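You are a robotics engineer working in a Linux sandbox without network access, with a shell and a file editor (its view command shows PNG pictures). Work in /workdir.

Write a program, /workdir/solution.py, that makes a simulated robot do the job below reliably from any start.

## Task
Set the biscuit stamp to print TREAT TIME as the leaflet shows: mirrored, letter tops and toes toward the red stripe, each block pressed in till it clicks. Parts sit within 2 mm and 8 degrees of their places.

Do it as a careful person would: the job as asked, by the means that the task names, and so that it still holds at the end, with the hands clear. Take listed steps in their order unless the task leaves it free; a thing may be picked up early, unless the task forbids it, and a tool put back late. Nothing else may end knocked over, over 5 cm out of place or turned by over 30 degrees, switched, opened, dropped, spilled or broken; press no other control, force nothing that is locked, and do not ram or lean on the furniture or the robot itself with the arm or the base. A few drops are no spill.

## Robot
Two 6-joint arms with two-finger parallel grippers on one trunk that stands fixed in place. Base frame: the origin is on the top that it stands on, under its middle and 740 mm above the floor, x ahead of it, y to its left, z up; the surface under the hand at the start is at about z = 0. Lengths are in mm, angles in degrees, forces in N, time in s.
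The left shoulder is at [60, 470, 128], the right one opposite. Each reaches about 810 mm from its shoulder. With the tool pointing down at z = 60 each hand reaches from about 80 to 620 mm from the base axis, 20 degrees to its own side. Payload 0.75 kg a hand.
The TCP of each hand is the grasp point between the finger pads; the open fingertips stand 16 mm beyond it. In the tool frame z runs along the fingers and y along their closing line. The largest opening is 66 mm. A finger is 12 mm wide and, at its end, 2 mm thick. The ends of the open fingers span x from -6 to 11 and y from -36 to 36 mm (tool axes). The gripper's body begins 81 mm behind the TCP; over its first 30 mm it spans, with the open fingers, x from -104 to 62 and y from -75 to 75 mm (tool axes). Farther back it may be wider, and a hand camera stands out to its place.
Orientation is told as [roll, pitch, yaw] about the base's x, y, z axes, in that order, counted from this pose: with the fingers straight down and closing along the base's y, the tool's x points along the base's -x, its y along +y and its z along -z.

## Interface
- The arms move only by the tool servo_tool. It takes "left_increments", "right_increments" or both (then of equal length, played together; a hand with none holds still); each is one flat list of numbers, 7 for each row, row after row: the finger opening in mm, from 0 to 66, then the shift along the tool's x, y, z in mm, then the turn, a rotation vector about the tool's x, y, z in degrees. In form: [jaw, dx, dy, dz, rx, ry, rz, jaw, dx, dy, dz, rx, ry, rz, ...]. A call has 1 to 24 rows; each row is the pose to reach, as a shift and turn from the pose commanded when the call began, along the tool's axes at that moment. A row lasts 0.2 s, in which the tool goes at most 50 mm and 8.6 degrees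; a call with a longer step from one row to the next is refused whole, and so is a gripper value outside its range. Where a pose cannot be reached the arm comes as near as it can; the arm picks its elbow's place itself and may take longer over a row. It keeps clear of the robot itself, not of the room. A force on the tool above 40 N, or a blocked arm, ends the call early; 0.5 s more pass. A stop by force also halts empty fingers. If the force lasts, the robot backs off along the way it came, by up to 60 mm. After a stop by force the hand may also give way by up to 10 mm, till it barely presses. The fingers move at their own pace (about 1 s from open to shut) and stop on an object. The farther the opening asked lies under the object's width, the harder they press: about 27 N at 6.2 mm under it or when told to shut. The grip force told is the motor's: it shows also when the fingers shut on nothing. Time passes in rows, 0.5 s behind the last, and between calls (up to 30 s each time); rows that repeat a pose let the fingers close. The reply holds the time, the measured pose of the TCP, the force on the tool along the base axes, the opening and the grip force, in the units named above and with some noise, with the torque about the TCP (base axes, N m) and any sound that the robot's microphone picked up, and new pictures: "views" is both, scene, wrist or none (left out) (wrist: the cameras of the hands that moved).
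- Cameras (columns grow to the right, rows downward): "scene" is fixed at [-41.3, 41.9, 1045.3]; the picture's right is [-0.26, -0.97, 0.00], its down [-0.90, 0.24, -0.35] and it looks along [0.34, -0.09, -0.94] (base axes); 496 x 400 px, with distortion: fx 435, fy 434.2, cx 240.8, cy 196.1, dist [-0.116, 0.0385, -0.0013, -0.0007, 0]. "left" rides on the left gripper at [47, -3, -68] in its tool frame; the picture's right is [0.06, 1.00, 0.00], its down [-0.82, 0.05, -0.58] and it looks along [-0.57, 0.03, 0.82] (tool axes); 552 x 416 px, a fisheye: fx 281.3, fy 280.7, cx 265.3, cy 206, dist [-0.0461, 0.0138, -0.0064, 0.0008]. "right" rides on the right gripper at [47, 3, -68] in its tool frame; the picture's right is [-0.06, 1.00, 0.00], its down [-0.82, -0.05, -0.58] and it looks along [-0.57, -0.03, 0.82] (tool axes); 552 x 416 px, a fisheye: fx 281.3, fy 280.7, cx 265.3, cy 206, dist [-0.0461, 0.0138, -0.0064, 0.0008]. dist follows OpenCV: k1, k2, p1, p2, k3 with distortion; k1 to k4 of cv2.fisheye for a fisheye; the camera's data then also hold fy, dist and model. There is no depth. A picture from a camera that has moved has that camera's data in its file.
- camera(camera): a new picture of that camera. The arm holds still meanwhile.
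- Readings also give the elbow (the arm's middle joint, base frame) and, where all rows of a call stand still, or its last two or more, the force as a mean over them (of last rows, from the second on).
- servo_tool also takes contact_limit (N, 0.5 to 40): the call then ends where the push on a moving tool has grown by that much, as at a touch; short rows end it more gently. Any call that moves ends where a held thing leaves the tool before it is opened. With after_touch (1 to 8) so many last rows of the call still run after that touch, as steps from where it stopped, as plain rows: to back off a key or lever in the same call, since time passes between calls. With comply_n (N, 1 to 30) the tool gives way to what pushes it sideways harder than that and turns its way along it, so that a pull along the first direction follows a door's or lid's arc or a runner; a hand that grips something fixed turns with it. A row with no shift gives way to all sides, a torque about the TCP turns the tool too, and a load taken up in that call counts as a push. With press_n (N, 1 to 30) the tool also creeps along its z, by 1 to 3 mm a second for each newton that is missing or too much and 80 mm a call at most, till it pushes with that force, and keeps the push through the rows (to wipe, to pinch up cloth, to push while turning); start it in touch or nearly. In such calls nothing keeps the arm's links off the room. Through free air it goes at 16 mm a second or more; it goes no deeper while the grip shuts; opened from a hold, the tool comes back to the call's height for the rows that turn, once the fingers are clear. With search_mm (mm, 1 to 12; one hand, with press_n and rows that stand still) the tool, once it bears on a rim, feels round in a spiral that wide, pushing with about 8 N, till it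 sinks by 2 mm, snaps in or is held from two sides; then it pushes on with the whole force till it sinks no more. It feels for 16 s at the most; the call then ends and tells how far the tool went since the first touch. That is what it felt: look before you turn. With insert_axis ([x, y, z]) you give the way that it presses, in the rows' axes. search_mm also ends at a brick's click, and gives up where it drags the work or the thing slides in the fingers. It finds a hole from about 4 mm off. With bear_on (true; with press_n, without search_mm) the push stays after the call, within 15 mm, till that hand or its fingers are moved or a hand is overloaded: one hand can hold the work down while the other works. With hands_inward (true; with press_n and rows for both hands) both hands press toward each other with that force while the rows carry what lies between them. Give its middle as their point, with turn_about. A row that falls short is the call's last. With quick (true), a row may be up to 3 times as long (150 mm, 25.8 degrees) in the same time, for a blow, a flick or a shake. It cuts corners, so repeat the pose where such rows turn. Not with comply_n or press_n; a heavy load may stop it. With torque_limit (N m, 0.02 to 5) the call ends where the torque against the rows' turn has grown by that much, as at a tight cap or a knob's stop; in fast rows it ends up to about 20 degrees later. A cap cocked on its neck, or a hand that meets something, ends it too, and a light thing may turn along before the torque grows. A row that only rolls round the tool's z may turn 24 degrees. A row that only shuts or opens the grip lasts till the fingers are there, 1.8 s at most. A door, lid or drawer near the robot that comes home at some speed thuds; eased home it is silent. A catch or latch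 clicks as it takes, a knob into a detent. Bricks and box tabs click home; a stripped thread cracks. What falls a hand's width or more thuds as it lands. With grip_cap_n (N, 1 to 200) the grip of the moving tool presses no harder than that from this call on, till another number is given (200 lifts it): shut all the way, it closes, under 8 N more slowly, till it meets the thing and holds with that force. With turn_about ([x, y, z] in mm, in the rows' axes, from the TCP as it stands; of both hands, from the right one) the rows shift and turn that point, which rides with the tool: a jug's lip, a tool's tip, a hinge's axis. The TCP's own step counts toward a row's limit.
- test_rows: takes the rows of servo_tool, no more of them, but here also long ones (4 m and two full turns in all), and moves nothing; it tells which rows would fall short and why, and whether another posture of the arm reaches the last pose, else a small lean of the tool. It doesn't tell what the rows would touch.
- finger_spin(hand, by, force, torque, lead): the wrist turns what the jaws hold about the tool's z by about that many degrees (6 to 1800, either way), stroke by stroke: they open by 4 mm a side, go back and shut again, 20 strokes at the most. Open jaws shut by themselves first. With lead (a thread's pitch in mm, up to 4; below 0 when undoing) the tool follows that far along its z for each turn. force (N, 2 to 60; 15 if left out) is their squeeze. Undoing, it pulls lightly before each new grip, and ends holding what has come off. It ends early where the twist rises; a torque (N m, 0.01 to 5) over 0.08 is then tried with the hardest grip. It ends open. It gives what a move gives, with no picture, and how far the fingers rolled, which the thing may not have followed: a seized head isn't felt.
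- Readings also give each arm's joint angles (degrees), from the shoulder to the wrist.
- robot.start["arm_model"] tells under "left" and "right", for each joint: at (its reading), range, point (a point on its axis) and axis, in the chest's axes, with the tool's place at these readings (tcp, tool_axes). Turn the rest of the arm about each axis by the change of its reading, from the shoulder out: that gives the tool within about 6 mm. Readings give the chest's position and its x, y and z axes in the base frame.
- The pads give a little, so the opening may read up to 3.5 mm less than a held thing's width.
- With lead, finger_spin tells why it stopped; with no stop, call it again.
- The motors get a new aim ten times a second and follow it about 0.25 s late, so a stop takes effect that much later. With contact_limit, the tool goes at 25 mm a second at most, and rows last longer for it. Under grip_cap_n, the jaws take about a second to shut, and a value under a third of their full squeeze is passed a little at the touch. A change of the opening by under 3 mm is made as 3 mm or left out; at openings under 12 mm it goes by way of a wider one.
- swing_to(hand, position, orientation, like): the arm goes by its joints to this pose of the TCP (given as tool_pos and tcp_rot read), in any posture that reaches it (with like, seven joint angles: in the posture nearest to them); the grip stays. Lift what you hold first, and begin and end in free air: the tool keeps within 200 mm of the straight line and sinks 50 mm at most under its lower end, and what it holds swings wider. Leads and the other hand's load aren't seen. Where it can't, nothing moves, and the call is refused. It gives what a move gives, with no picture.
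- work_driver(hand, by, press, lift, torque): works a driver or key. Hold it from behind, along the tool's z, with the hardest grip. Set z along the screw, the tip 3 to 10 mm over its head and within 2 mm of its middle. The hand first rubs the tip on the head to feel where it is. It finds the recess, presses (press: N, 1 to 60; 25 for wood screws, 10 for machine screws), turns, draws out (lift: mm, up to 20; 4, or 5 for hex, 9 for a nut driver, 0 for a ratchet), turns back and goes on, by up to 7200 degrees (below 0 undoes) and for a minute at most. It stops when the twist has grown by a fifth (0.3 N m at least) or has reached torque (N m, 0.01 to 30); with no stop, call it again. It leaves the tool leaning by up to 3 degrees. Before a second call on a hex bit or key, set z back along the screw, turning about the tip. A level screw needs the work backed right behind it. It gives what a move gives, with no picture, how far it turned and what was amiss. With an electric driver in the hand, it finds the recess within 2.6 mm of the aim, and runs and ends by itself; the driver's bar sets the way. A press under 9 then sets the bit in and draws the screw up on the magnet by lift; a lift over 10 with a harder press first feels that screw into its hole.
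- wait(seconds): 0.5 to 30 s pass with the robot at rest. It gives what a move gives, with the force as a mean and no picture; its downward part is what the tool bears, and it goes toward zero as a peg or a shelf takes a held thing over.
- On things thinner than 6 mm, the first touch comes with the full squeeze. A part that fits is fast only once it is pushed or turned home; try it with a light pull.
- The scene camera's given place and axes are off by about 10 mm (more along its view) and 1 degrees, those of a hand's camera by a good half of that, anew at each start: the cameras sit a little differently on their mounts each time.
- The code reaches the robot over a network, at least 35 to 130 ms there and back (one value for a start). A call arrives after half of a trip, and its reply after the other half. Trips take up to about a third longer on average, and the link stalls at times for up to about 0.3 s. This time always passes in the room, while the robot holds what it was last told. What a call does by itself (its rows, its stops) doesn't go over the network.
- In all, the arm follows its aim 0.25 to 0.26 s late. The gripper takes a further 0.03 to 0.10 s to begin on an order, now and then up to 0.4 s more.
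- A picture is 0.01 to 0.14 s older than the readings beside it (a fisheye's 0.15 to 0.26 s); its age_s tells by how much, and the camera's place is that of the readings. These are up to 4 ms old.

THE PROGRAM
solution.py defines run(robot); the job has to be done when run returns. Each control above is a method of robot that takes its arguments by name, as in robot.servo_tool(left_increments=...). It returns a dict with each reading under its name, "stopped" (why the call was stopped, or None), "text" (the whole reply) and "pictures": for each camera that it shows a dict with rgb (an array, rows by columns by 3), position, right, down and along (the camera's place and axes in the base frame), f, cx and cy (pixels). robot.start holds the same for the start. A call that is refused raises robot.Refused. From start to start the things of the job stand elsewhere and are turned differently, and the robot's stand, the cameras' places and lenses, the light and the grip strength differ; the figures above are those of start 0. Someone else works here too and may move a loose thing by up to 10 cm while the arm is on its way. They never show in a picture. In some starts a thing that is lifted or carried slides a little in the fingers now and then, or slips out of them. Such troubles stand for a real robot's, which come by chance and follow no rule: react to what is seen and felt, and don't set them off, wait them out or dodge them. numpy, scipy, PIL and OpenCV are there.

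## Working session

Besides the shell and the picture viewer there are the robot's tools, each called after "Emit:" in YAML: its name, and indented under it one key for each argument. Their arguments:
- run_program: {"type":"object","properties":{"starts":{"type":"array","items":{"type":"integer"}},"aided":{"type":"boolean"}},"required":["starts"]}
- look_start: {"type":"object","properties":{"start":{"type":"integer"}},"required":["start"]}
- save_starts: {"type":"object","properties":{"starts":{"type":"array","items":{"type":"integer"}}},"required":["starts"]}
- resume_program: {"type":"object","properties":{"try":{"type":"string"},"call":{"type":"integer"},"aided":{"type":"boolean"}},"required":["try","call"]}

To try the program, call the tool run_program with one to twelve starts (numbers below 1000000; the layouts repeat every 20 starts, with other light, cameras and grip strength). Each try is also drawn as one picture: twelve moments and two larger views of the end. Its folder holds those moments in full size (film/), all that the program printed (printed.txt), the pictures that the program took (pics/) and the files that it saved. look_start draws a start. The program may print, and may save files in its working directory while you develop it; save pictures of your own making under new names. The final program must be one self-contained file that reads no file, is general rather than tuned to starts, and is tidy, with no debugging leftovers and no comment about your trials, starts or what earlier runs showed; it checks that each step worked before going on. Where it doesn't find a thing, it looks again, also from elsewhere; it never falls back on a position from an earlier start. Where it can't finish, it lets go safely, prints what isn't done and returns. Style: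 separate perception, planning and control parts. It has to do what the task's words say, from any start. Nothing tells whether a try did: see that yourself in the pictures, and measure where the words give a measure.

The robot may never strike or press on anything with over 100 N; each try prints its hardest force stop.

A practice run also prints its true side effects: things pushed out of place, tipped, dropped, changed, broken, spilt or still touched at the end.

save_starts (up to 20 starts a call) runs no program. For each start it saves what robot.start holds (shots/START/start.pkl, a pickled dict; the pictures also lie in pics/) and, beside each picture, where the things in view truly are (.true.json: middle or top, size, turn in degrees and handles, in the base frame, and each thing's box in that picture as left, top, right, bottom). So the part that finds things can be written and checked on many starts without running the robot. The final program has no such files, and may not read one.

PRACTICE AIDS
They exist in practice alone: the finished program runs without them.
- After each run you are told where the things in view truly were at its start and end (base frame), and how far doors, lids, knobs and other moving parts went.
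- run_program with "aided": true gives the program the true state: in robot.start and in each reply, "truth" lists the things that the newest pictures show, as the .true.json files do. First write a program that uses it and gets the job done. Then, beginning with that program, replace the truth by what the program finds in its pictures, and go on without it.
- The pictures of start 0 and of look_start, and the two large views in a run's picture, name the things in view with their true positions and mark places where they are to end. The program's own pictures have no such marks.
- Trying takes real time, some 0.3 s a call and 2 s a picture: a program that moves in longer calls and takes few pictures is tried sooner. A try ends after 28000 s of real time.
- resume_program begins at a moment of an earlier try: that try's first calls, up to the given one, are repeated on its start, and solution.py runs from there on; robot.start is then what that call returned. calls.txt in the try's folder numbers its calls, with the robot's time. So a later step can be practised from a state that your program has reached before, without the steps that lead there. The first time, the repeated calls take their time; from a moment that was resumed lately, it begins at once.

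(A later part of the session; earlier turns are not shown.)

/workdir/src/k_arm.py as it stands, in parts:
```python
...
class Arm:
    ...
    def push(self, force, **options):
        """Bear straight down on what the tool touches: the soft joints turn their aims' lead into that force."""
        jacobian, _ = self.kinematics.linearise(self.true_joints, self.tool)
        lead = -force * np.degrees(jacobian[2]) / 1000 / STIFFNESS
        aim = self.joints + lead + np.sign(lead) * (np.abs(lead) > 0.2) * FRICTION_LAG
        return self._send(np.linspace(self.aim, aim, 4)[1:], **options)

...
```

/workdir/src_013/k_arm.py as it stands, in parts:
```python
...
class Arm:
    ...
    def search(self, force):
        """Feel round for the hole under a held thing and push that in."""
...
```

View /workdir/v/a.png

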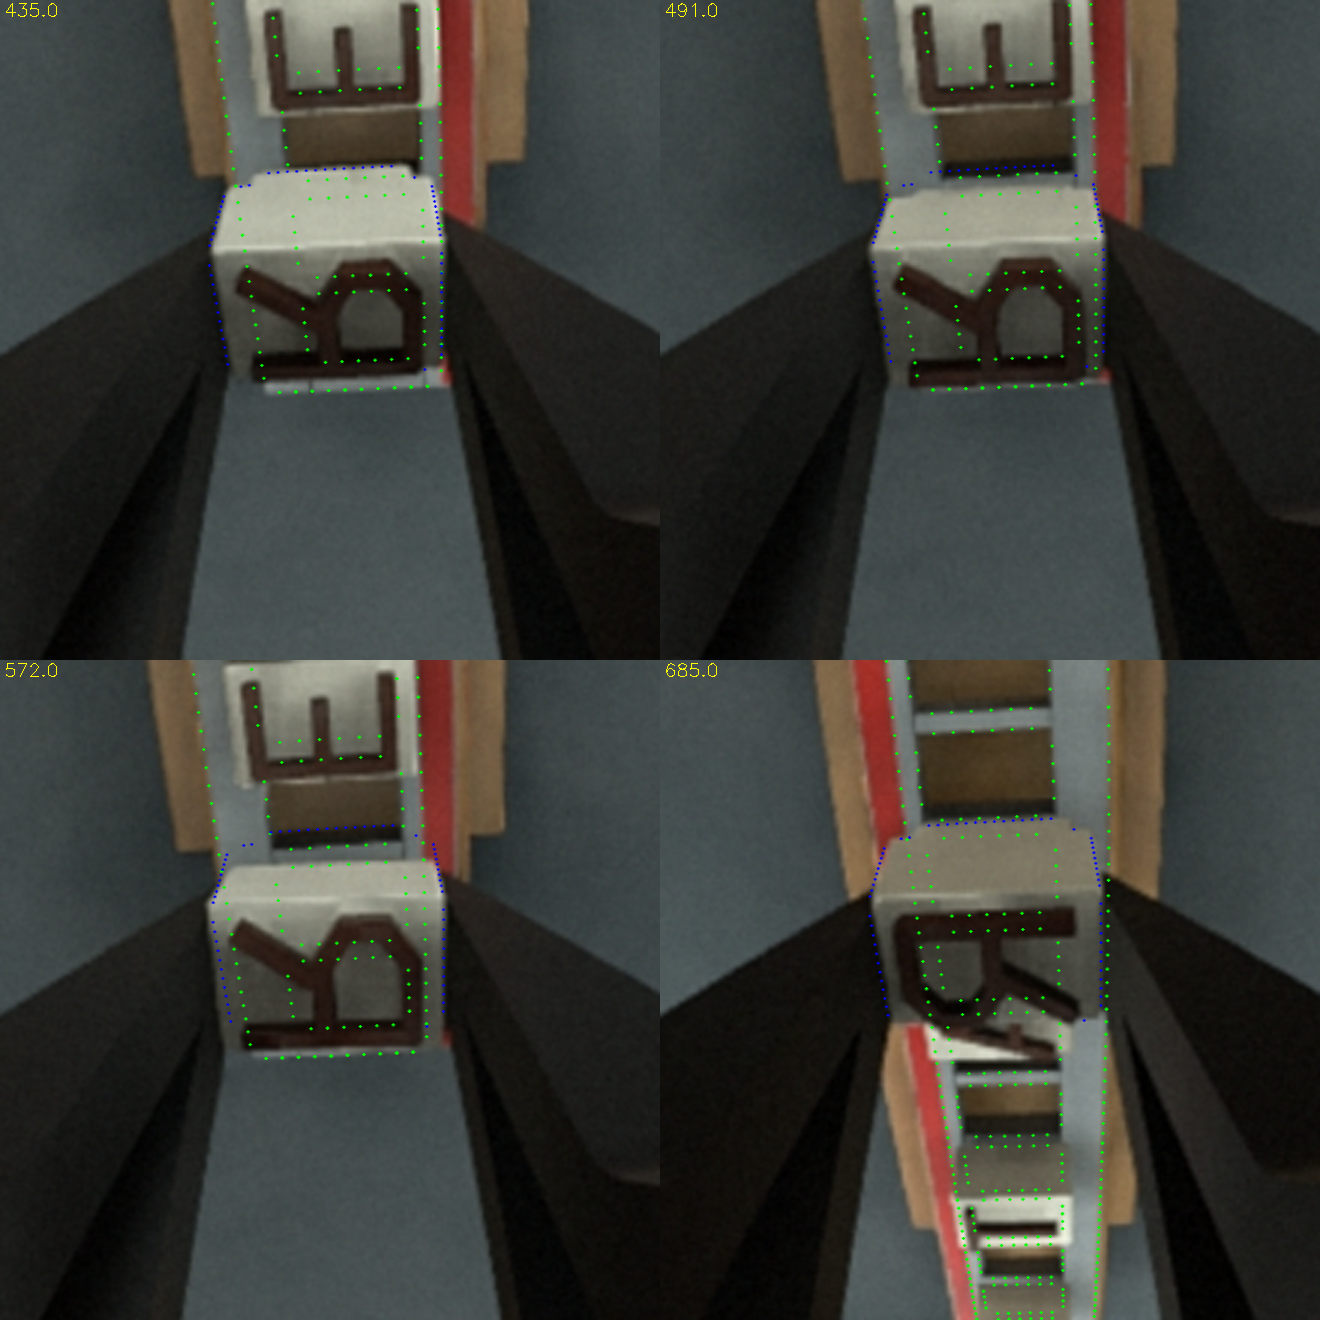

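```bash
cd /workdir && cat > dev/t41.py <<'EOF'
import sys,re,glob,numpy as np
rows=[]
for d in sorted(glob.glob('/workdir/runs/01[7-9]_start*')+glob.glob('/workdir/runs/02*_start*')):
    try: L=open(d+'/out.txt',errors='ignore').read().splitlines()
    except: continue
    cur=[];hand='';push=[]
    for l in L:
        if 'PLAN' in l: hand=l.split()[2]
        if '  dip' in l:
            v=[float(x) for x in re.search(r'\[(.*?)\]',l).group(1).split()]; F=[float(x) for x in re.search(r'F \[(.*?)\]',l).group(1).split()]
            cur.append((v,F,l.endswith('True')))
        elif ' pushed' in l: push.append(int(l.split()[2]))
        elif ('SEAT' in l or 'TROUBLE' in l) and cur:
            rows.append((d.split('/')[-1],l.split()[0],hand,l.split()[2] if 'SEAT' in l else 'X',cur,push,l.endswith('True'))); cur=[];push=[]
print(len(rows))
n=[sum(1 for v,F,c in r[4] if F[2]>8 and v[2]>4) for r in rows]
print('hard contacts',np.bincount(n))
print('dips',np.bincount([len(r[4]) for r in rows]))
last=np.array([r[4][-1][0]+[r[4][-1][1][2]] for r in rows if r[6]])
print('last height pct',np.percentile(last[:,2],[0,2,10,25,50,75,90,98,100]).round(1))
print('last xy mean/sd',last[:,:2].mean(0).round(2),last[:,:2].std(0).round(2))
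print('push',np.unique([r[5][-1] if r[5] else 0 for r in rows if r[6]],return_counts=True))
for r in rows:
    if len(r[4])>=4: print(r[0],r[1],r[2],r[3],' '.join(f'{v[2]:.1f}({v[0]:+.1f},{v[1]:+.1f}|{F[2]:.0f})' for v,F,c in r[4][:9]),r[5],r[6])
EOF
python dev/t41.py
```

```text
235
hard contacts [204  12   8   2   0   0   0   1   0   1   7]
dips [  0  73 114  16  11   6   1   1   0   3   8   0   0   1   0   0   0   0
   0   1]
last height pct [-1.   0.1  0.5  1.   1.5  1.8  2.2  2.9  8. ]
last xy mean/sd [ 0.09 -0.08] [0.42 0.32]
push (array([ 0, 14, 22, 30, 38]), array([  2, 117,  98,   5,   1]))
017_start0 333 right 2 15.9(-0.1,+0.6|2) 16.3(-0.7,-0.2|3) 10.1(-0.4,-0.1|0) 5.4(+1.6,+0.6|4) 1.1(+0.3,+0.1|2) [14] True
017_start1 530 right 3 13.2(-0.6,-1.4|3) 12.2(+0.6,-0.0|0) 3.8(+0.6,+0.1|1) 3.1(+0.3,-0.6|2) [14, 22] True
017_start1 1122 right 7 15.3(-1.1,-0.1|9) 15.2(-1.1,-0.8|9) 11.1(+0.1,-0.2|2) 1.7(+0.5,+0.4|2) [14] True
017_start2 731 right X 13.1(-1.1,-0.0|3) 14.4(+0.4,+0.5|1) 14.2(-1.4,-0.7|1) 13.2(-0.5,+0.5|2) 15.7(-0.7,-0.6|-1) 14.6(-0.0,+0.2|-1) 14.5(+1.1,+0.2|-2) 16.0(+1.6,-0.1|0) 8.9(-4.2,+0.3|-1) [] False
017_start2 785 right 4 11.7(-0.6,+0.1|2) 4.1(+0.6,+0.1|1) 7.3(-1.2,-0.3|5) 4.2(+0.4,-0.0|-1) 6.8(-0.7,-0.0|2) 6.5(-0.6,+0.7|3) 6.3(-0.4,-0.9|2) 6.2(-0.1,+0.3|2) 2.3(+0.1,-0.4|-2) [14] True
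017_start4 609 left 4 10.4(-0.9,+0.4|-0) 5.2(+0.1,+0.3|1) 3.4(-0.0,-0.1|1) 5.9(-0.7,-0.6|5) 2.2(+0.2,-0.1|0) [14] True
017_start4 695 left 1 12.6(-0.8,-0.3|1) 14.3(-0.6,+0.9|1) 12.2(+0.7,-0.9|1) 0.9(+1.0,-0.8|5) [14, 22] True
017_start4 1266 right 2 13.6(+0.9,-0.9|3) 11.6(+0.9,+0.8|2) 3.4(+0.4,+0.1|1) 5.3(-0.8,-0.5|5) 6.4(+0.0,+2.2|6) 5.2(+0.2,+0.5|1) 1.3(-1.2,+0.3|1) [14] True
018_start5 518 left 2 15.7(+1.2,-1.1|14) 15.3(-0.8,-0.1|14) 9.2(-0.3,+0.3|0) 1.8(-0.1,+0.4|3) [14] True
018_start5 899 left 6 7.7(+0.6,+0.0|0) 5.5(-0.0,+0.7|8) 5.7(+0.3,+0.6|-2) 0.9(+0.2,-0.0|4) [14] True
018_start6 361 left X 8.9(-1.0,+0.3|15) 8.9(-1.0,+0.2|13) 8.7(-0.7,+0.1|13) 8.9(-0.5,-0.2|13) 8.7(-0.2,-0.4|11) 8.8(-0.7,+0.3|11) 8.6(-0.2,-0.1|12) 8.7(+0.5,-0.1|10) 8.7(+0.1,+0.8|14) [] False
018_start6 413 left X 8.2(-0.8,-0.8|16) 8.2(-0.1,+0.2|12) 8.1(-0.4,-0.9|15) 8.3(-0.4,-0.2|13) 8.3(+0.1,+0.1|13) 8.0(+0.9,-0.2|14) 8.2(-0.8,+1.1|12) 8.0(+0.1,+0.7|12) 8.1(+0.2,-0.9|13) [] False
018_start6 457 left X 8.3(-0.8,-0.1|15) 8.2(+0.0,-0.1|11) 8.1(-0.2,-0.2|11) 7.9(+0.4,+0.1|14) 8.2(-1.0,+0.7|13) 8.0(+0.1,+0.9|12) 8.0(+0.2,-0.6|11) 7.7(+0.2,+0.6|11) 7.8(+1.5,-0.2|10) [] False
018_start6 528 left X 9.1(-0.6,+0.5|16) 8.9(-0.5,-0.1|17) 9.0(-0.3,-0.1|15) 9.3(-0.2,+0.1|13) 9.0(+0.7,+0.4|13) 9.1(+0.2,-0.8|14) 9.0(+0.2,+0.1|12) 9.0(+0.5,-0.3|13) 8.9(-0.6,+1.6|16) [] False
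018_start6 588 left X 8.6(-0.8,+0.4|13) 8.7(+0.2,-0.2|13) 8.7(-0.2,-0.0|13) 8.5(+0.2,+0.1|13) 8.6(-0.4,-0.9|13) 8.7(-0.9,+0.8|14) 8.5(+0.0,+0.7|14) 8.6(+1.3,-0.1|11) 8.3(+0.2,-0.8|12) [] False
018_start6 641 left X 8.4(-0.2,+0.3|16) 8.2(-0.7,-0.7|13) 8.3(+1.0,-0.8|13) 8.1(-0.6,+0.0|12) 8.4(-1.4,+0.4|15) 8.2(-0.6,+0.5|12) 8.1(+0.2,+0.1|12) 8.0(+0.3,+0.5|11) 8.1(-0.7,-0.6|12) [] False
018_start6 712 left X 8.7(-1.3,+0.8|14) 8.6(+0.1,-0.1|12) 8.2(-0.3,-0.2|12) 8.4(-0.5,+0.4|11) 8.5(-0.1,-0.1|11) 8.2(-0.6,+0.6|10) 8.4(+0.1,-0.6|13) 8.1(+0.4,+0.3|13) 8.2(+0.7,-0.1|14) [] False
018_start7 540 right 9 8.2(-1.3,-0.6|2) 6.0(-0.7,-0.3|14) 5.6(+0.3,+0.1|15) 5.9(-0.5,+0.1|-2) 0.3(+0.7,-0.3|3) [14, 22] True
018_start8 637 left 6 10.8(-0.9,-0.0|2) 5.9(-0.1,+0.6|11) 6.4(-1.0,-0.1|12) 1.6(-0.0,-0.1|8) [14, 22] True
018_start8 792 left 9 14.0(-1.4,+0.7|9) 13.9(-1.4,-0.2|9) 13.9(-1.2,-0.1|6) 10.7(+0.6,-0.7|0) 2.4(-0.3,-0.3|1) [14, 22] True
018_start8 875 left 0 9.2(+2.2,-0.8|2) 4.8(+0.4,-0.2|16) 5.0(+0.4,-0.1|-1) 4.7(-0.0,+0.0|16) 5.1(-0.2,+0.0|2) 4.6(-0.0,+0.1|18) 5.0(+0.2,+0.2|-0) 3.7(-1.4,-0.2|14) -1.0(-1.1,+0.1|3) [14] True
018_start9 500 left 3 14.0(+0.9,+0.3|9) 13.8(-0.5,-0.0|3) 9.2(+0.3,-0.9|-1) 2.2(-0.2,-0.3|2) [14, 22] True
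018_start9 583 left 1 14.1(+0.7,+0.1|10) 12.6(-0.4,-0.4|3) 12.0(-0.2,+0.2|2) 0.9(-0.6,-0.3|2) [14, 22] True
019_start0 716 right 4 6.6(+0.1,-0.4|-1) 7.2(+1.5,+0.5|5) 6.1(-0.1,-0.0|6) 6.7(+0.9,+0.6|7) 2.3(+0.2,-1.1|1) [14, 22] True
019_start12 397 left 9 9.7(+0.5,-0.3|0) 6.0(-0.5,+0.1|7) 6.4(+1.0,-0.5|4) 5.9(+0.8,-0.2|9) 5.8(+0.8,-0.1|7) 2.7(-0.1,+0.2|2) [14, 22] True
019_start13 486 right X 7.6(-0.7,+0.2|-0) 7.0(+0.1,-0.1|16) 6.5(+0.8,+0.5|18) 6.2(+0.1,+0.2|17) 6.5(-0.8,+0.1|16) 5.6(+0.6,+0.9|17) 7.1(+1.0,+1.4|-2) 6.6(-0.4,-0.8|14) 6.6(+0.7,-0.7|16) [] False
019_start13 566 right X 9.0(-1.6,-0.6|2) 4.7(-0.4,+0.2|17) 4.6(-0.8,-0.2|-2) 4.6(+0.3,-0.3|15) 4.6(+0.4,-0.5|-1) 4.6(-0.6,-0.3|18) 4.7(-1.3,-0.4|-0) 3.6(+0.3,+0.1|15) 3.6(+0.5,+0.2|2) [] False
019_start13 983 left 6 9.0(-2.2,+0.8|2) 3.5(-0.6,+0.1|6) 3.6(-0.8,+0.2|3) 8.1(-0.0,+0.0|9) 8.3(+0.9,+0.1|3) 4.7(+0.0,+0.5|3) 6.4(+0.5,+0.0|-4) 10.3(+0.6,-1.7|28) -2.5(-1.9,+0.1|1) [14, 22] False
019_start13 1165 left 3 10.2(-0.1,+1.1|1) 5.6(-0.4,+0.4|6) 5.8(-0.1,+0.3|-2) 5.7(+0.5,-0.4|7) 1.1(+0.7,-0.2|2) [14, 22] True
019_start14 332 left 3 7.0(-0.7,+0.9|0) 6.5(+0.2,+0.1|9) 7.5(+1.3,-0.5|12) 1.8(-0.2,-0.1|8) [14, 22] True
019_start14 919 left 5 15.2(-0.6,+0.2|8) 15.2(-0.4,-0.4|6) 8.5(-0.4,-0.2|-2) 2.0(+0.6,+0.0|3) [14, 22] True
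019_start16 418 left 3 14.9(-0.5,+0.5|9) 11.3(+0.2,+1.1|2) 6.4(-0.0,+1.2|4) 1.1(+0.5,-0.3|5) [14] True
```

```bash
cd /workdir && grep -l "pop" runs/*/out.txt | tr '\n' ' '; echo; grep -n -B9 -A9 "TROUBLE" runs/019_start16/out.txt | cut -c1-200; grep "PLAN\|SETDOWN\|SEAT\|TROUBLE" runs/019_start6/out.txt | cut -c1-110 | awk '{printf "%s\n",$0}' | head -90
```

```text
runs/011_start2/out.txt runs/013_start2/out.txt runs/019_start13/out.txt 
247-510   at [0.61 0.89 1.1 ] 0.28 F [ 0.2 -0.2  3.2] op 40.0 0.0
248-511   at [ 0.6   0.77 -0.36] 0.19 F [ 1.9  2.8 -0.2] op 22.7 32.8
249-512 -- 5 set 6 sure 0 unsure held cpu 36
250-513   held [ 2.74  0.02 13.19] moved [ 0.14  0.02 -0.1 ] [ 0.11 -1.79  0.12] rating 1.67 0.74
251-513   glyph ('E', False) [(0.97, 'E', 0), (0.51, 'R', 0)] e 0.9
252-513  SETDOWN upright [ 328.92 -149.01   26.5 ] lean 40 yaw -60 onward True cost 71.42
253-519   mark [ 0.22 -0.21]
254-519   glyph ('E', False) [(0.98, 'E', 0), (0.51, 'R', 0)] e 0.9
255-519   identify [ 276.47 -159.54] upright [ 282.96 -160.03   26.45] -0.54 whole False
256:523 TROUBLE the block met something on its way down
257-526 -- 5 set 6 sure 1 unsure held cpu 36
258-526   mark [ 0.23 -0.01]
259-526   glyph ('E', False) [(0.98, 'E', 0), (0.5, 'R', 0)] e 0.9
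260-526  SETDOWN upright [ 388.56 -108.48   26.5 ] lean 40 yaw -80 onward True cost 58.62
261-529   mark [-0.22  0.21]
262-529   glyph ('E', False) [(0.99, 'E', 0), (0.5, 'R', 0)] e 0.9
263-532   at [1.57 0.62 1.6 ] 0.35 F [ 0.6 -0.5  2.3] op 22.7 32.3
264-534 -- 5 set 7 sure 1 unsure  cpu 37
265-538   identify [ 309.91 -164.63] on edge [ 311.82 -159.14   25.21] 0.97 whole True
--
420-825   refit [389.18  19.52  22.29] moved [-0.44 -0.92  0.07] 0.43 rating 0.96 0.96
421-825   identify [293.16 -25.13] inverted [280.47 -26.4   22.5 ] -1.0 whole False
422-830   at [0.67 0.06 1.34] 0.35 F [-3.3  4.4 -1.5] op 40.0 0.0
423-831   at [ 1.11 -0.57  2.4 ] 0.55 F [ 2.5 -3.8  0.2] op 22.7 32.8
424-833 -- 9 set 2 sure 0 unsure held cpu 50
425-834   held [ 4.3  -0.18 15.75] moved [-0.16 -0.18  0.39] [0.07 0.58 0.07] rating 1.54 0.8
426-834  SETDOWN flat [342.67  -8.88  20.5 ] lean -1 yaw -80 onward True cost 1036.52
427-836   held [ 4.2  -0.13 16.15] moved [-0.1   0.05  0.4 ] [-0.12 -0.21 -0.04] rating 1.51 0.76
428-836   identify [282.99 -34.99] on edge [278.48 -37.18  24.  ] -0.9 whole False
429:839 TROUBLE the block met something on its way down
430-842 -- 9 set 2 sure 1 unsure held cpu 51
431-843   held [ 4.22 -0.13 16.07] moved [-0.08  0.05  0.31] [-0.03 -0.01  0.08] rating 1.56 0.82
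432-843  SETDOWN flat [326.78  90.98  20.5 ] lean -1 yaw -100 onward True cost 1047.18
433-846   held [ 4.13 -0.05 16.47] moved [-0.09  0.08  0.4 ] [ 0.37  0.37 -0.36] rating 1.68 0.91
434-849   at [0.48 0.48 0.14] 0.07 F [-3.1  3.2  4.8] op 22.7 32.9
435-851 -- 9 set 3 sure 1 unsure  cpu 51
436-854 -- 9 set 3 sure 0 unsure  cpu 51
437-854 PLAN left flat None [327.34  91.37  20.5 ] width 24.0 lean 32 yaw -100 att 1 cramped 0
438-857   refit [327.31  91.29  21.56] moved [-0.03 -0.08  1.06] 0.53 rating 0.95 1.0
168 PLAN left flat None [332.47 206.46  20.56] width 24.0 lean -40 yaw 12 att 0 cramped 0
185  SETDOWN upright [262.8  130.13  26.5 ] lean 40 yaw 40 onward True cost 73.38
197 PLAN left upright R [262.28 130.06  26.5 ] width 24.0 lean 0 yaw 40 att 1 cramped 0
229 SEAT 9 R ('R', False) [(0.98, 'R', 0), (0.57, 'M', 1)] clicked True
229 PLAN right flat None [ 315.19 -167.58   20.3 ] width 24.0 lean -40 yaw -27 att 0 cramped 0
246  SETDOWN upright [ 249.03 -149.93   26.5 ] lean 40 yaw 0 onward True cost 70.87
258 PLAN right upright T [ 249.82 -149.86   26.5 ] width 24.0 lean 0 yaw 0 att 1 cramped 0
286 SEAT 6 T ('T', False) [(0.99, 'T', 0), (0.86, 'I', 0)] clicked True
286 PLAN right flat None [361.18 -59.58  19.35] width 24.0 lean -40 yaw -60 att 0 cramped 0
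297  SETDOWN upright [263.59 -49.87  26.5 ] lean 40 yaw -40 onward True cost 68.12
308 PLAN right upright paw [263.18 -50.39  26.5 ] width 24.0 lean 0 yaw -40 att 1 cramped 0
336 SEAT 11 paw ('paw', False) [(0.98, 'paw', 0), (0.4, 'A', 1)] clicked True
336 PLAN left flat None [296.85  16.88  20.34] width 24.0 lean -40 yaw 46 att 0 cramped 0
354  SETDOWN upright [263.33  10.13  26.5 ] lean 40 yaw 40 onward True cost 59.15
365 PLAN left upright E [263.19   9.41  26.5 ] width 24.0 lean 0 yaw 40 att 1 cramped 0
392 SEAT 1 E ('E', False) [(0.98, 'E', 0), (0.59, 'R', 0)] clicked True
392 PLAN right flat None [ 365.49 -211.56   19.87] width 24.0 lean -48 yaw 79 att 0 cramped 0
406 PLAN right flat None [ 228.39 -283.67   22.21] width 24.0 lean -40 yaw -262 att 0 cramped 0
419  SETDOWN upright [ 174.12 -170.26   26.5 ] lean 40 yaw -220 onward True cost 78.05
430 PLAN right upright E [ 174.29 -170.5    26.5 ] width 24.0 lean 0 yaw -220 att 1 cramped 0
440  SETDOWN upright [ 189.03 -150.19   26.5 ] lean 8 yaw -220 onward True cost 29.82
448 PLAN right upright E [ 188.49 -149.37   26.5 ] width 24.0 lean 0 yaw -221 att 2 cramped 0
457  SETDOWN upright [ 189.03 -150.19   26.5 ] lean 9 yaw -220 onward True cost 29.15
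465 PLAN right upright E [ 189.4  -150.12   26.5 ] width 24.0 lean 0 yaw -221 att 3 cramped 0
474  SETDOWN upright [ 189.03 -150.19   26.5 ] lean 8 yaw -220 onward True cost 28.95
482 PLAN right upright E [ 189.25 -149.49   26.5 ] width 24.0 lean 0 yaw -220 att 4 cramped 0
491  SETDOWN upright [ 204.03 -150.13   26.5 ] lean 9 yaw -220 onward True cost 29.87
499 PLAN left flat None [262.47 217.67  20.18] width 24.0 lean -48 yaw -78 att 0 cramped 0
517  SETDOWN upright [277.63 170.2   26.5 ] lean 40 yaw -100 onward True cost 62.86
530 PLAN left upright paw [278.11 169.82  26.5 ] width 24.0 lean 0 yaw -100 att 1 cramped 0
562 SEAT 0 paw ('paw', False) [(0.98, 'paw', 0), (0.37, 'bone', 0)] clicked True
562 PLAN right flat None [ 366.78 -211.4    18.88] width 24.0 lean 32 yaw -101 att 1 cramped 0
578  SETDOWN upright [ 293.94 -129.73   26.5 ] lean -48 yaw -60 onward True cost 76.14
590 PLAN right upright None [ 293.28 -128.99   26.5 ] width 24.0 lean 0 yaw -60 att 2 cramped 0
594 PLAN right upright M [ 293.29 -127.16   26.71] width 24.0 lean 0 yaw -241 att 3 cramped 0
634 SEAT 2 M ('M', False) [(0.97, 'M', 0), (0.63, 'M', 1)] clicked True
634 PLAN right upright E [ 203.2  -149.91   26.5 ] width 24.0 lean 0 yaw -41 att 5 cramped 0
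670 SEAT 8 E ('E', False) [(0.97, 'E', 0), (0.52, 'R', 0)] clicked True
670 PLAN left flat None [342.27  35.9   20.09] width 24.0 lean 32 yaw -217 att 0 cramped 0
690  SETDOWN upright [263.15  50.13  26.5 ] lean -48 yaw -160 onward True cost 61.11
704 PLAN left upright None [264.33  49.45  26.5 ] width 24.0 lean 0 yaw -160 att 1 cramped 0
707 PLAN right flat None [110.51 -71.53  21.37] width 24.0 lean 0 yaw -259 att 0 cramped 0
726  SETDOWN flat [278.68 -69.8   20.5 ] lean 0 yaw -260 onward True cost 1043.63
735 PLAN right flat None [278.76 -69.59  20.5 ] width 24.0 lean 32 yaw -260 att 1 cramped 0
745  SETDOWN upright [278.5 -29.8  26.5] lean -48 yaw -220 onward True cost 63.42
757 PLAN right upright None [278.69 -30.32  26.5 ] width 24.0 lean 0 yaw -220 att 2 cramped 0
796 SEAT 7 A ('A', False) [(0.97, 'A', 0), (0.39, 'paw', 1)] clicked True
796 PLAN right flat None [  81.57 -138.74   21.44] width 24.0 lean 0 yaw -266 att 0 cramped 0
805  SETDOWN flat [ 113.94 -130.52   20.5 ] lean 0 yaw -220 onward True cost 1048.75
814 PLAN right flat None [ 113.73 -129.81   20.5 ] width 24.0 lean -40 yaw -221 att 1 cramped 0
824  SETDOWN upright [ 114.03 -150.52   26.5 ] lean 40 yaw -200 onward True cost 70.08
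837 PLAN right upright bone [ 113.58 -149.66   26.5 ] width 24.0 lean 0 yaw -200 att 2 cramped 0
876 SEAT 5 bone ('bone', False) [(0.99, 'bone', 0), (0.62, 'T', 0)] clicked True
876 PLAN left flat None [127.38  14.38  21.11] width 24.0 lean 0 yaw -14 att 0 cramped 0
894  SETDOWN flat [263.5  -29.87  20.5 ] lean 0 yaw 20 onward True cost 1037.96
903 PLAN left flat None [262.83 -31.38  20.5 ] width 24.0 lean 32 yaw 19 att 1 cramped 0
915  SETDOWN upright [323.42  -9.6   26.5 ] lean -48 yaw 20 onward True cost 68.42
926 PLAN left upright None [324.13  -8.72  26.5 ] width 24.0 lean 0 yaw 20 att 2 cramped 0
955 SEAT 4 T ('T', False) [(0.98, 'T', 0), (0.82, 'I', 0)] clicked True
955 PLAN left flat None [121.24 341.51  22.1 ] width 25.0 lean -40 yaw 85 att 0 cramped 0
966  SETDOWN flat [172.36 229.74  20.5 ] lean -40 yaw 60 onward True cost 1064.07
975 PLAN left flat None [173.14 229.62  20.5 ] width 24.0 lean 32 yaw -30 att 1 cramped 0
988  SETDOWN upright [187.36 229.8   26.5 ] lean -48 yaw 60 onward True cost 80.3
999 PLAN left upright None [188.14 229.99  26.5 ] width 24.0 lean 0 yaw 60 att 2 cramped 0
1038 SEAT 10 T ('T', False) [(0.98, 'T', 0), (0.85, 'I', 0)] clicked True
1038 PLAN right inverted None [266.61  50.06  24.36] width 17.0 lean -40 yaw -250 att 2 cramped 0
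1057  SETDOWN on edge [323.68 -69.6   24.  ] lean 40 yaw -240 onward True cost 1083.51
1069 PLAN right on edge None [323.58 -70.23  24.  ] width 17.0 lean -40 yaw -240 att 3 cramped 0
1081  SETDOWN upright [263.5  -29.87  26.5 ] lean 40 yaw -180 onward True cost 69.8
1093 PLAN right upright None [264.74 -30.46  26.5 ] width 24.0 lean 0 yaw 90 att 4 cramped 0
1105  SETDOWN upright [263.42  -9.87  26.5 ] lean -16 yaw -260 onward True cost 24.25
1109  SETDOWN upright [263.33  10.13  26.5 ] lean -22 yaw -260 onward True cost 24.95
1117 PLAN right upright None [262.84  10.55  26.5 ] width 24.0 lean 0 yaw -261 att 5 cramped 0
1346 PLAN right inverted None [264.19  -2.4   22.03] width 24.0 lean -40 yaw -261 att 0 cramped 0
1363  SETDOWN inverted [263.42  -9.87  22.5 ] lean -19 yaw -220 onward True cost 2027.67
1373 PLAN right inverted None [264.18  -9.77  22.5 ] width 24.0 lean -40 yaw -221 att 1 cramped 0
1383  SETDOWN flat [323.68 -69.6   20.5 ] lean 40 yaw -240 onward True cost 1079.37
1395 PLAN right flat None [323.86 -70.01  20.5 ] width 24.0 lean -40 yaw -240 att 2 cramped 0
1407  SETDOWN upright [323.68 -69.6   26.5 ] lean 40 yaw -240 onward True cost 64.39
1419 PLAN right upright I [324.37 -71.43  26.5 ] width 24.0 lean 0 yaw -240 att 3 cramped 0
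1455 SEAT 3 I ('I', False) [(0.99, 'I', 0), (0.84, 'T', 1)] clicked True
```

```bash
cd /workdir && awk '$1>=428 && $1<=500' runs/019_start6/out.txt | cut -c1-170 | head -70; echo ......; awk '$1>=668 && $1<=708' runs/019_start6/out.txt | cut -c1-170; echo .....;  awk '$1>=1038 && $1<=1165' runs/019_start6/out.txt | cut -c1-170
```

```text
430 -- 4 set 8 sure 0 unsure  cpu 30
430 PLAN right upright E [ 174.29 -170.5    26.5 ] width 24.0 lean 0 yaw -220 att 1 cramped 0
434   refit [ 173.19 -168.99   28.56] moved [-1.1   1.51  2.06] 0.81 rating 0.92 0.95
434   glyph ('E', False) [(0.97, 'E', 0), (0.56, 'R', 0)] e 0.92
437   at [-0.5  -0.1  -0.58] 0.45 F [-0.5  1.   2.1] op 39.9 0.1
438   at [-0.24  0.26 -0.77] 0.3 F [-0.5  0.8  0. ] op 22.8 32.7
439 -- 4 set 7 sure 0 unsure held cpu 31
440   held [ 3.1   0.18 19.42] moved [-0.77  0.18  7.19] [-0.33 -8.36  0.5 ] rating 1.44 0.74
440   glyph None [(0.65, 'E', 0), (0.36, 'E', 1)] e 0.95
440  SETDOWN upright [ 189.03 -150.19   26.5 ] lean 8 yaw -220 onward True cost 29.82
443   mark [-0.  0.]
443   glyph None [(0.66, 'E', 0), (0.37, 'E', 1)] e 0.95
446   at [-0.58  0.8  -0.21] 0.15 F [0.2 0.4 3.3] op 22.8 32.8
448 -- 4 set 8 sure 0 unsure  cpu 31
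448 PLAN right upright E [ 188.49 -149.37   26.5 ] width 24.0 lean 0 yaw -221 att 2 cramped 0
451   refit [ 190.23 -151.05   28.41] moved [ 1.73 -1.68  1.91] 0.85 rating 0.98 0.94
451   glyph ('E', False) [(0.96, 'E', 0), (0.56, 'R', 0)] e 0.93
454   at [-0.23  0.76 -0.52] 0.21 F [0.4 0.5 3.8] op 39.9 0.0
455   at [-0.34  0.36 -1.01] 0.14 F [ 0.  -1.  -0.3] op 22.8 33.3
456 -- 4 set 7 sure 0 unsure held cpu 32
457   held [ 3.32  0.15 18.43] moved [-0.69  0.15  6.45] [-0.24 -8.68  0.56] rating 1.49 0.74
457   glyph None [(0.68, 'E', 0), (0.38, 'E', 1)] e 0.95
457  SETDOWN upright [ 189.03 -150.19   26.5 ] lean 9 yaw -220 onward True cost 29.15
460   mark [0. 0.]
460   glyph None [(0.68, 'E', 0), (0.4, 'E', 1)] e 0.95
462   at [0.34 0.16 0.55] 0.29 F [ 0.1 -0.3  3. ] op 22.8 32.5
465 -- 4 set 8 sure 0 unsure  cpu 32
465 PLAN right upright E [ 189.4  -150.12   26.5 ] width 24.0 lean 0 yaw -221 att 3 cramped 0
468   refit [ 191.44 -151.89   27.82] moved [ 2.04 -1.77  1.32] 0.32 rating 0.99 0.91
468   glyph ('E', False) [(0.96, 'E', 0), (0.57, 'R', 0)] e 0.93
470   at [ 0.07  0.17 -1.14] 0.27 F [0.  0.1 2.7] op 39.9 0.0
472   at [-0.25 -0.01 -1.27] 0.28 F [-0.6  0.9  0.1] op 22.8 32.8
473 -- 4 set 7 sure 0 unsure held cpu 33
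474   held [ 2.53  0.29 18.23] moved [-1.15  0.29  6.5 ] [-0.1  -8.47  0.47] rating 1.45 0.71
474   glyph None [(0.62, 'E', 0), (0.38, 'E', 1)] e 0.95
474  SETDOWN upright [ 189.03 -150.19   26.5 ] lean 8 yaw -220 onward True cost 28.95
476   mark [0. 0.]
476   glyph None [(0.65, 'E', 0), (0.38, 'E', 1)] e 0.95
479   at [0.19 0.64 0.56] 0.22 F [-0.5  1.2  2.9] op 22.8 33.3
482 -- 4 set 8 sure 0 unsure  cpu 33
482 PLAN right upright E [ 189.25 -149.49   26.5 ] width 24.0 lean 0 yaw -220 att 4 cramped 0
484   refit [ 191.5  -150.81   27.41] moved [ 2.24 -1.32  0.91] 1.82 rating 0.99 0.93
484   glyph ('E', False) [(0.97, 'E', 0), (0.56, 'R', 0)] e 0.93
487   at [ 0.47  0.11 -0.21] 0.36 F [-0.1  0.3  2.9] op 39.9 0.0
488   at [ 0.6  -0.2  -0.14] 0.22 F [1.1 1.9 0. ] op 22.8 33.0
490 -- 4 set 7 sure 0 unsure held cpu 34
491   held [ 3.04  0.06 17.46] moved [0.11 0.06 4.6 ] [-0.25 -9.43  0.32] rating 1.5 0.72
491   glyph None [(0.71, 'E', 0), (0.39, 'E', 1)] e 0.95
491  SETDOWN upright [ 204.03 -150.13   26.5 ] lean 9 yaw -220 onward True cost 29.87
493   mark [-0.17  0.01]
493   glyph None [(0.69, 'E', 0), (0.41, 'E', 1)] e 0.95
496   at [-0.75  0.23 -1.17] 0.3 F [2.5 1.8 1.1] op 22.8 33.1
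499 -- 4 set 8 sure 0 unsure  cpu 34
499 PLAN left flat None [262.47 217.67  20.18] width 24.0 lean -48 yaw -78 att 0 cramped 0
......
670   bar [ 0.68 -0.25 -0.03  0.1  -0.   -0.01] 0.86 133 marks (6, 0) rating 183
670 SEAT 8 E ('E', False) [(0.97, 'E', 0), (0.52, 'R', 0)] clicked True
670 -- 7 set 5 sure 0 unsure  cpu 40
670 PLAN left flat None [342.27  35.9   20.09] width 24.0 lean 32 yaw -217 att 0 cramped 0
684   refit [342.05  34.68  19.05] moved [-0.22 -1.22 -1.04] 0.59 rating 0.97 1.0
687   at [ 0.77 -0.03  0.11] 0.25 F [ 1.2 -1.   3.5] op 39.9 0.1
688   at [ 0.89  0.4  -0.89] 0.39 F [ 1.1 -2.6  0.5] op 22.8 33.1
690 -- 7 set 4 sure 0 unsure held cpu 40
690   held [ 3.8   0.74 12.26] moved [0.25 0.74 0.25] [-0.    0.25  0.2 ] rating 1.97 1.0
690  SETDOWN upright [263.15  50.13  26.5 ] lean -48 yaw -160 onward True cost 61.11
696   held [ 3.77  0.73 11.89] moved [-0.04 -0.02 -0.37] [-0.08 -0.82  0.15] rating 1.41 0.8
696   identify [218.83  60.95] on edge [197.61  54.69  23.86] 0.54 whole False
699   at [ 0.93 -0.74  1.13] 0.27 F [ 1.  -1.1  2.1] op 22.8 33.2
702 -- 7 set 5 sure 1 unsure  cpu 41
704 -- 7 set 5 sure 0 unsure  cpu 41
704 PLAN left upright None [264.33  49.45  26.5 ] width 24.0 lean 0 yaw -160 att 1 cramped 0
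707   refit [266.66  50.06  26.88] moved [2.32 0.6  0.38] 0.55 rating 0.89 0.47
707   identify [268.58  50.25] inverted [266.61  50.06  24.36] 0.87 whole True
707 -- 7 set 5 sure 0 unsure  cpu 41
707 PLAN right flat None [110.51 -71.53  21.37] width 24.0 lean 0 yaw -259 att 0 cramped 0
.....
1038   bar [-0.65 -0.31  0.16  0.29 -0.02 -0.07] 0.62 59 marks (8, 0) rating 119
1038 SEAT 10 T ('T', False) [(0.98, 'T', 0), (0.85, 'I', 0)] clicked True
1038 -- 11 set 1 sure 0 unsure  cpu 54
1038 PLAN right inverted None [266.61  50.06  24.36] width 17.0 lean -40 yaw -250 att 2 cramped 0
1050   refit [266.59  49.35  25.87] moved [-0.01 -0.71  1.51] 0.86 rating 0.6 0.74
1053   at [-0.65 -0.02 -0.98] 0.31 F [-2.5 -2.9  2.6] op 32.7 0.0
1054   at [-0.85  0.25 -0.73] 0.48 F [-1.6 -1.3  0.5] op 15.8 32.2
1056 -- 11 set 0 sure 0 unsure held cpu 55
1057   held [ 6.2   0.55 15.31] moved [2.73 0.55 3.22] [-0.06 15.93 -0.15] rating 0.8 0.5
1057  SETDOWN on edge [323.68 -69.6   24.  ] lean 40 yaw -240 onward True cost 1083.51
1063   held [ 3.03  0.2  13.39] moved [-0.43  0.2   1.3 ] [  0.11 -10.3    0.54] rating 0.99 0.62
1063   identify [308.29 -42.25] on edge [307.28 -51.23  24.  ] -1.0 whole False
1066   at [-0.09 -0.61 -0.  ] 0.1 F [0.4 1.5 2. ] op 15.8 32.9
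1069 -- 11 set 1 sure 0 unsure  cpu 56
1069 PLAN right on edge None [323.58 -70.23  24.  ] width 17.0 lean -40 yaw -240 att 3 cramped 0
1074   refit [326.32 -73.71  23.88] moved [ 2.73 -3.49 -0.12] 2.27 rating 0.73 0.74
1074   glyph None [(0.4, 'paw', 1), (0.38, 'paw', 0)] e 0.81
1074   identify [398.47 -34.84] inverted [400.64 -30.32  10.5 ] -0.3 whole True
1078   at [-0.2   0.17  0.29] 0.25 F [1.6 1.  2.6] op 33.0 0.1
1079   at [-0.24  0.16 -0.04] 0.31 F [-1.2 -0.5 -0.2] op 15.8 32.9
1080 -- 11 set 0 sure 0 unsure held cpu 58
1081   held [-8.1  -0.71 27.55] moved [-11.8   -0.71  14.76] [-0.1  12.    0.08] rating 1.14 0.55
1081   glyph None [(0.34, 'paw', 1), (0.34, 'R', 0)] e 0.92
1081  SETDOWN upright [263.5  -29.87  26.5 ] lean 40 yaw -180 onward True cost 69.8
1087   held [ 8.53  0.52 22.26] moved [4.83 0.52 9.47] [ 0.01  2.37 -0.24] rating 0.95 0.46
1087   glyph None [(0.27, 'T', 0), (0.13, 'R', 0)] e 0.92
1087   identify [221.49 -20.98] on edge [209.31 -27.83  24.08] -0.37 whole False
1091   at [ 1.21 -0.58  1.54] 0.27 F [-0.3  0.6  2.8] op 15.8 33.0
1093 -- 11 set 1 sure 0 unsure  cpu 59
1093 PLAN right upright None [264.74 -30.46  26.5 ] width 24.0 lean 0 yaw 90 att 4 cramped 0
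1098   refit [263.19 -31.79  24.9 ] moved [-1.55 -1.33 -1.6 ] 2.64 rating 0.35 0.83
1098   glyph None [(0.53, 'E', 1), (0.26, 'T', 0)] e 0.93
1098   identify [228.27 -31.17] inverted [222.99 -27.23  22.5 ] -0.74 whole False
1102   at [-0.39  1.07  0.14] 0.22 F [0.8 1.4 1.6] op 39.9 0.1
1103   at [-0.23  0.58 -0.15] 0.27 F [1.1 1.4 0.5] op 22.8 33.0
1104 -- 11 set 0 sure 0 unsure held cpu 59
1105   held [-2.23  0.3  22.51] moved [-6.3   0.3   9.65] [-0.13 16.27 -0.02] rating 0.79 0.65
1105   glyph None [(0.16, 'E', 0), (0.13, 'bone', 0)] e 0.72
1105  SETDOWN upright [263.42  -9.87  26.5 ] lean -16 yaw -260 onward True cost 24.25
1108   held [-5.68 -0.91 29.48] moved [-3.44 -1.21  6.97] [-0.06  6.22  0.42] rating 0.7 0.68
1108   glyph None [(0.17, 'E', 1), (0.16, 'R', 1)] e 0.64
1108 -- 11 set 0 sure 0 unsure held cpu 60
1109   held [-5.68 -0.92 29.6 ] moved [-0.   -0.01  0.12] [ 0.   -0.26  0.23] rating 0.71 0.68
1109   glyph None [(0.26, 'T', 1), (0.15, 'R', 1)] e 0.64
1109  SETDOWN upright [263.33  10.13  26.5 ] lean -22 yaw -260 onward True cost 24.95
1111   held [-5.63 -0.94 29.52] moved [ 0.05 -0.02 -0.08] [ 0.02 -0.28  0.27] rating 0.68 0.69
1111   glyph None [(0.11, 'T', 0), (0.1, 'E', 0)] e 0.64
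1114   at [-0.47  0.38  0.54] 0.3 F [ 0.8 -0.8  3.7] op 22.8 33.1
1117 -- 11 set 1 sure 0 unsure  cpu 61
1117 PLAN right upright None [262.84  10.55  26.5 ] width 24.0 lean 0 yaw -261 att 5 cramped 0
1120   refit [261.89  10.49  26.81] moved [-0.95 -0.06  0.31] 1.82 rating -0.09 0.44
1120   identify [264.78  -3.19] inverted [263.42  -4.07  22.39] 0.66 whole True
1120 -- 11 set 0 sure 1 unsure  cpu 61
1122   identify [262.64  -0.51] flat [264.78  -8.54  20.05] 0.29 whole True
1122 -- 11 set 0 sure 0 unsure  cpu 61
1158 -- 11 set 0 sure 4 unsure  cpu 62
1163   identify [266.62  -1.31] inverted [263.45  -2.23  22.86] 0.24 whole True
1163 -- 11 set 0 sure 3 unsure  cpu 62
```

```bash
cd /workdir && cat > dev/m.py <<'EOF'
# montage of debug crops of a run between two times
import sys,glob,cv2,numpy as np,re
run=sys.argv[1]; L=open(f'/workdir/runs/{run}/out.txt',errors='ignore').read().splitlines()
ev=[l for l in L if re.match(r'\d+\s+(identify|refit|held|SEAT)',l)]
fs=sorted(glob.glob(f'/workdir/runs/{run}/dbg/*.jpg')); assert len(fs)==len(ev),(len(fs),len(ev))
rs=[tuple(map(float,a.split('-'))) for a in sys.argv[2:]]
ims=[cv2.imread(f) for f,l in zip(fs,ev) if any(a<=float(l.split()[0])<=b for a,b in rs) and not ('identify' in l and 'whole False' in l)]
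c=5
while len(ims)%c: ims.append(ims[0]*0)
cv2.imwrite('/workdir/v/a.png',np.vstack([np.hstack(ims[i:i+c]) for i in range(0,len(ims),c)])); print(len(ims))
EOF
python dev/m.py 019_start6 434-458 684-707 1050-1122
```

```text
25
```

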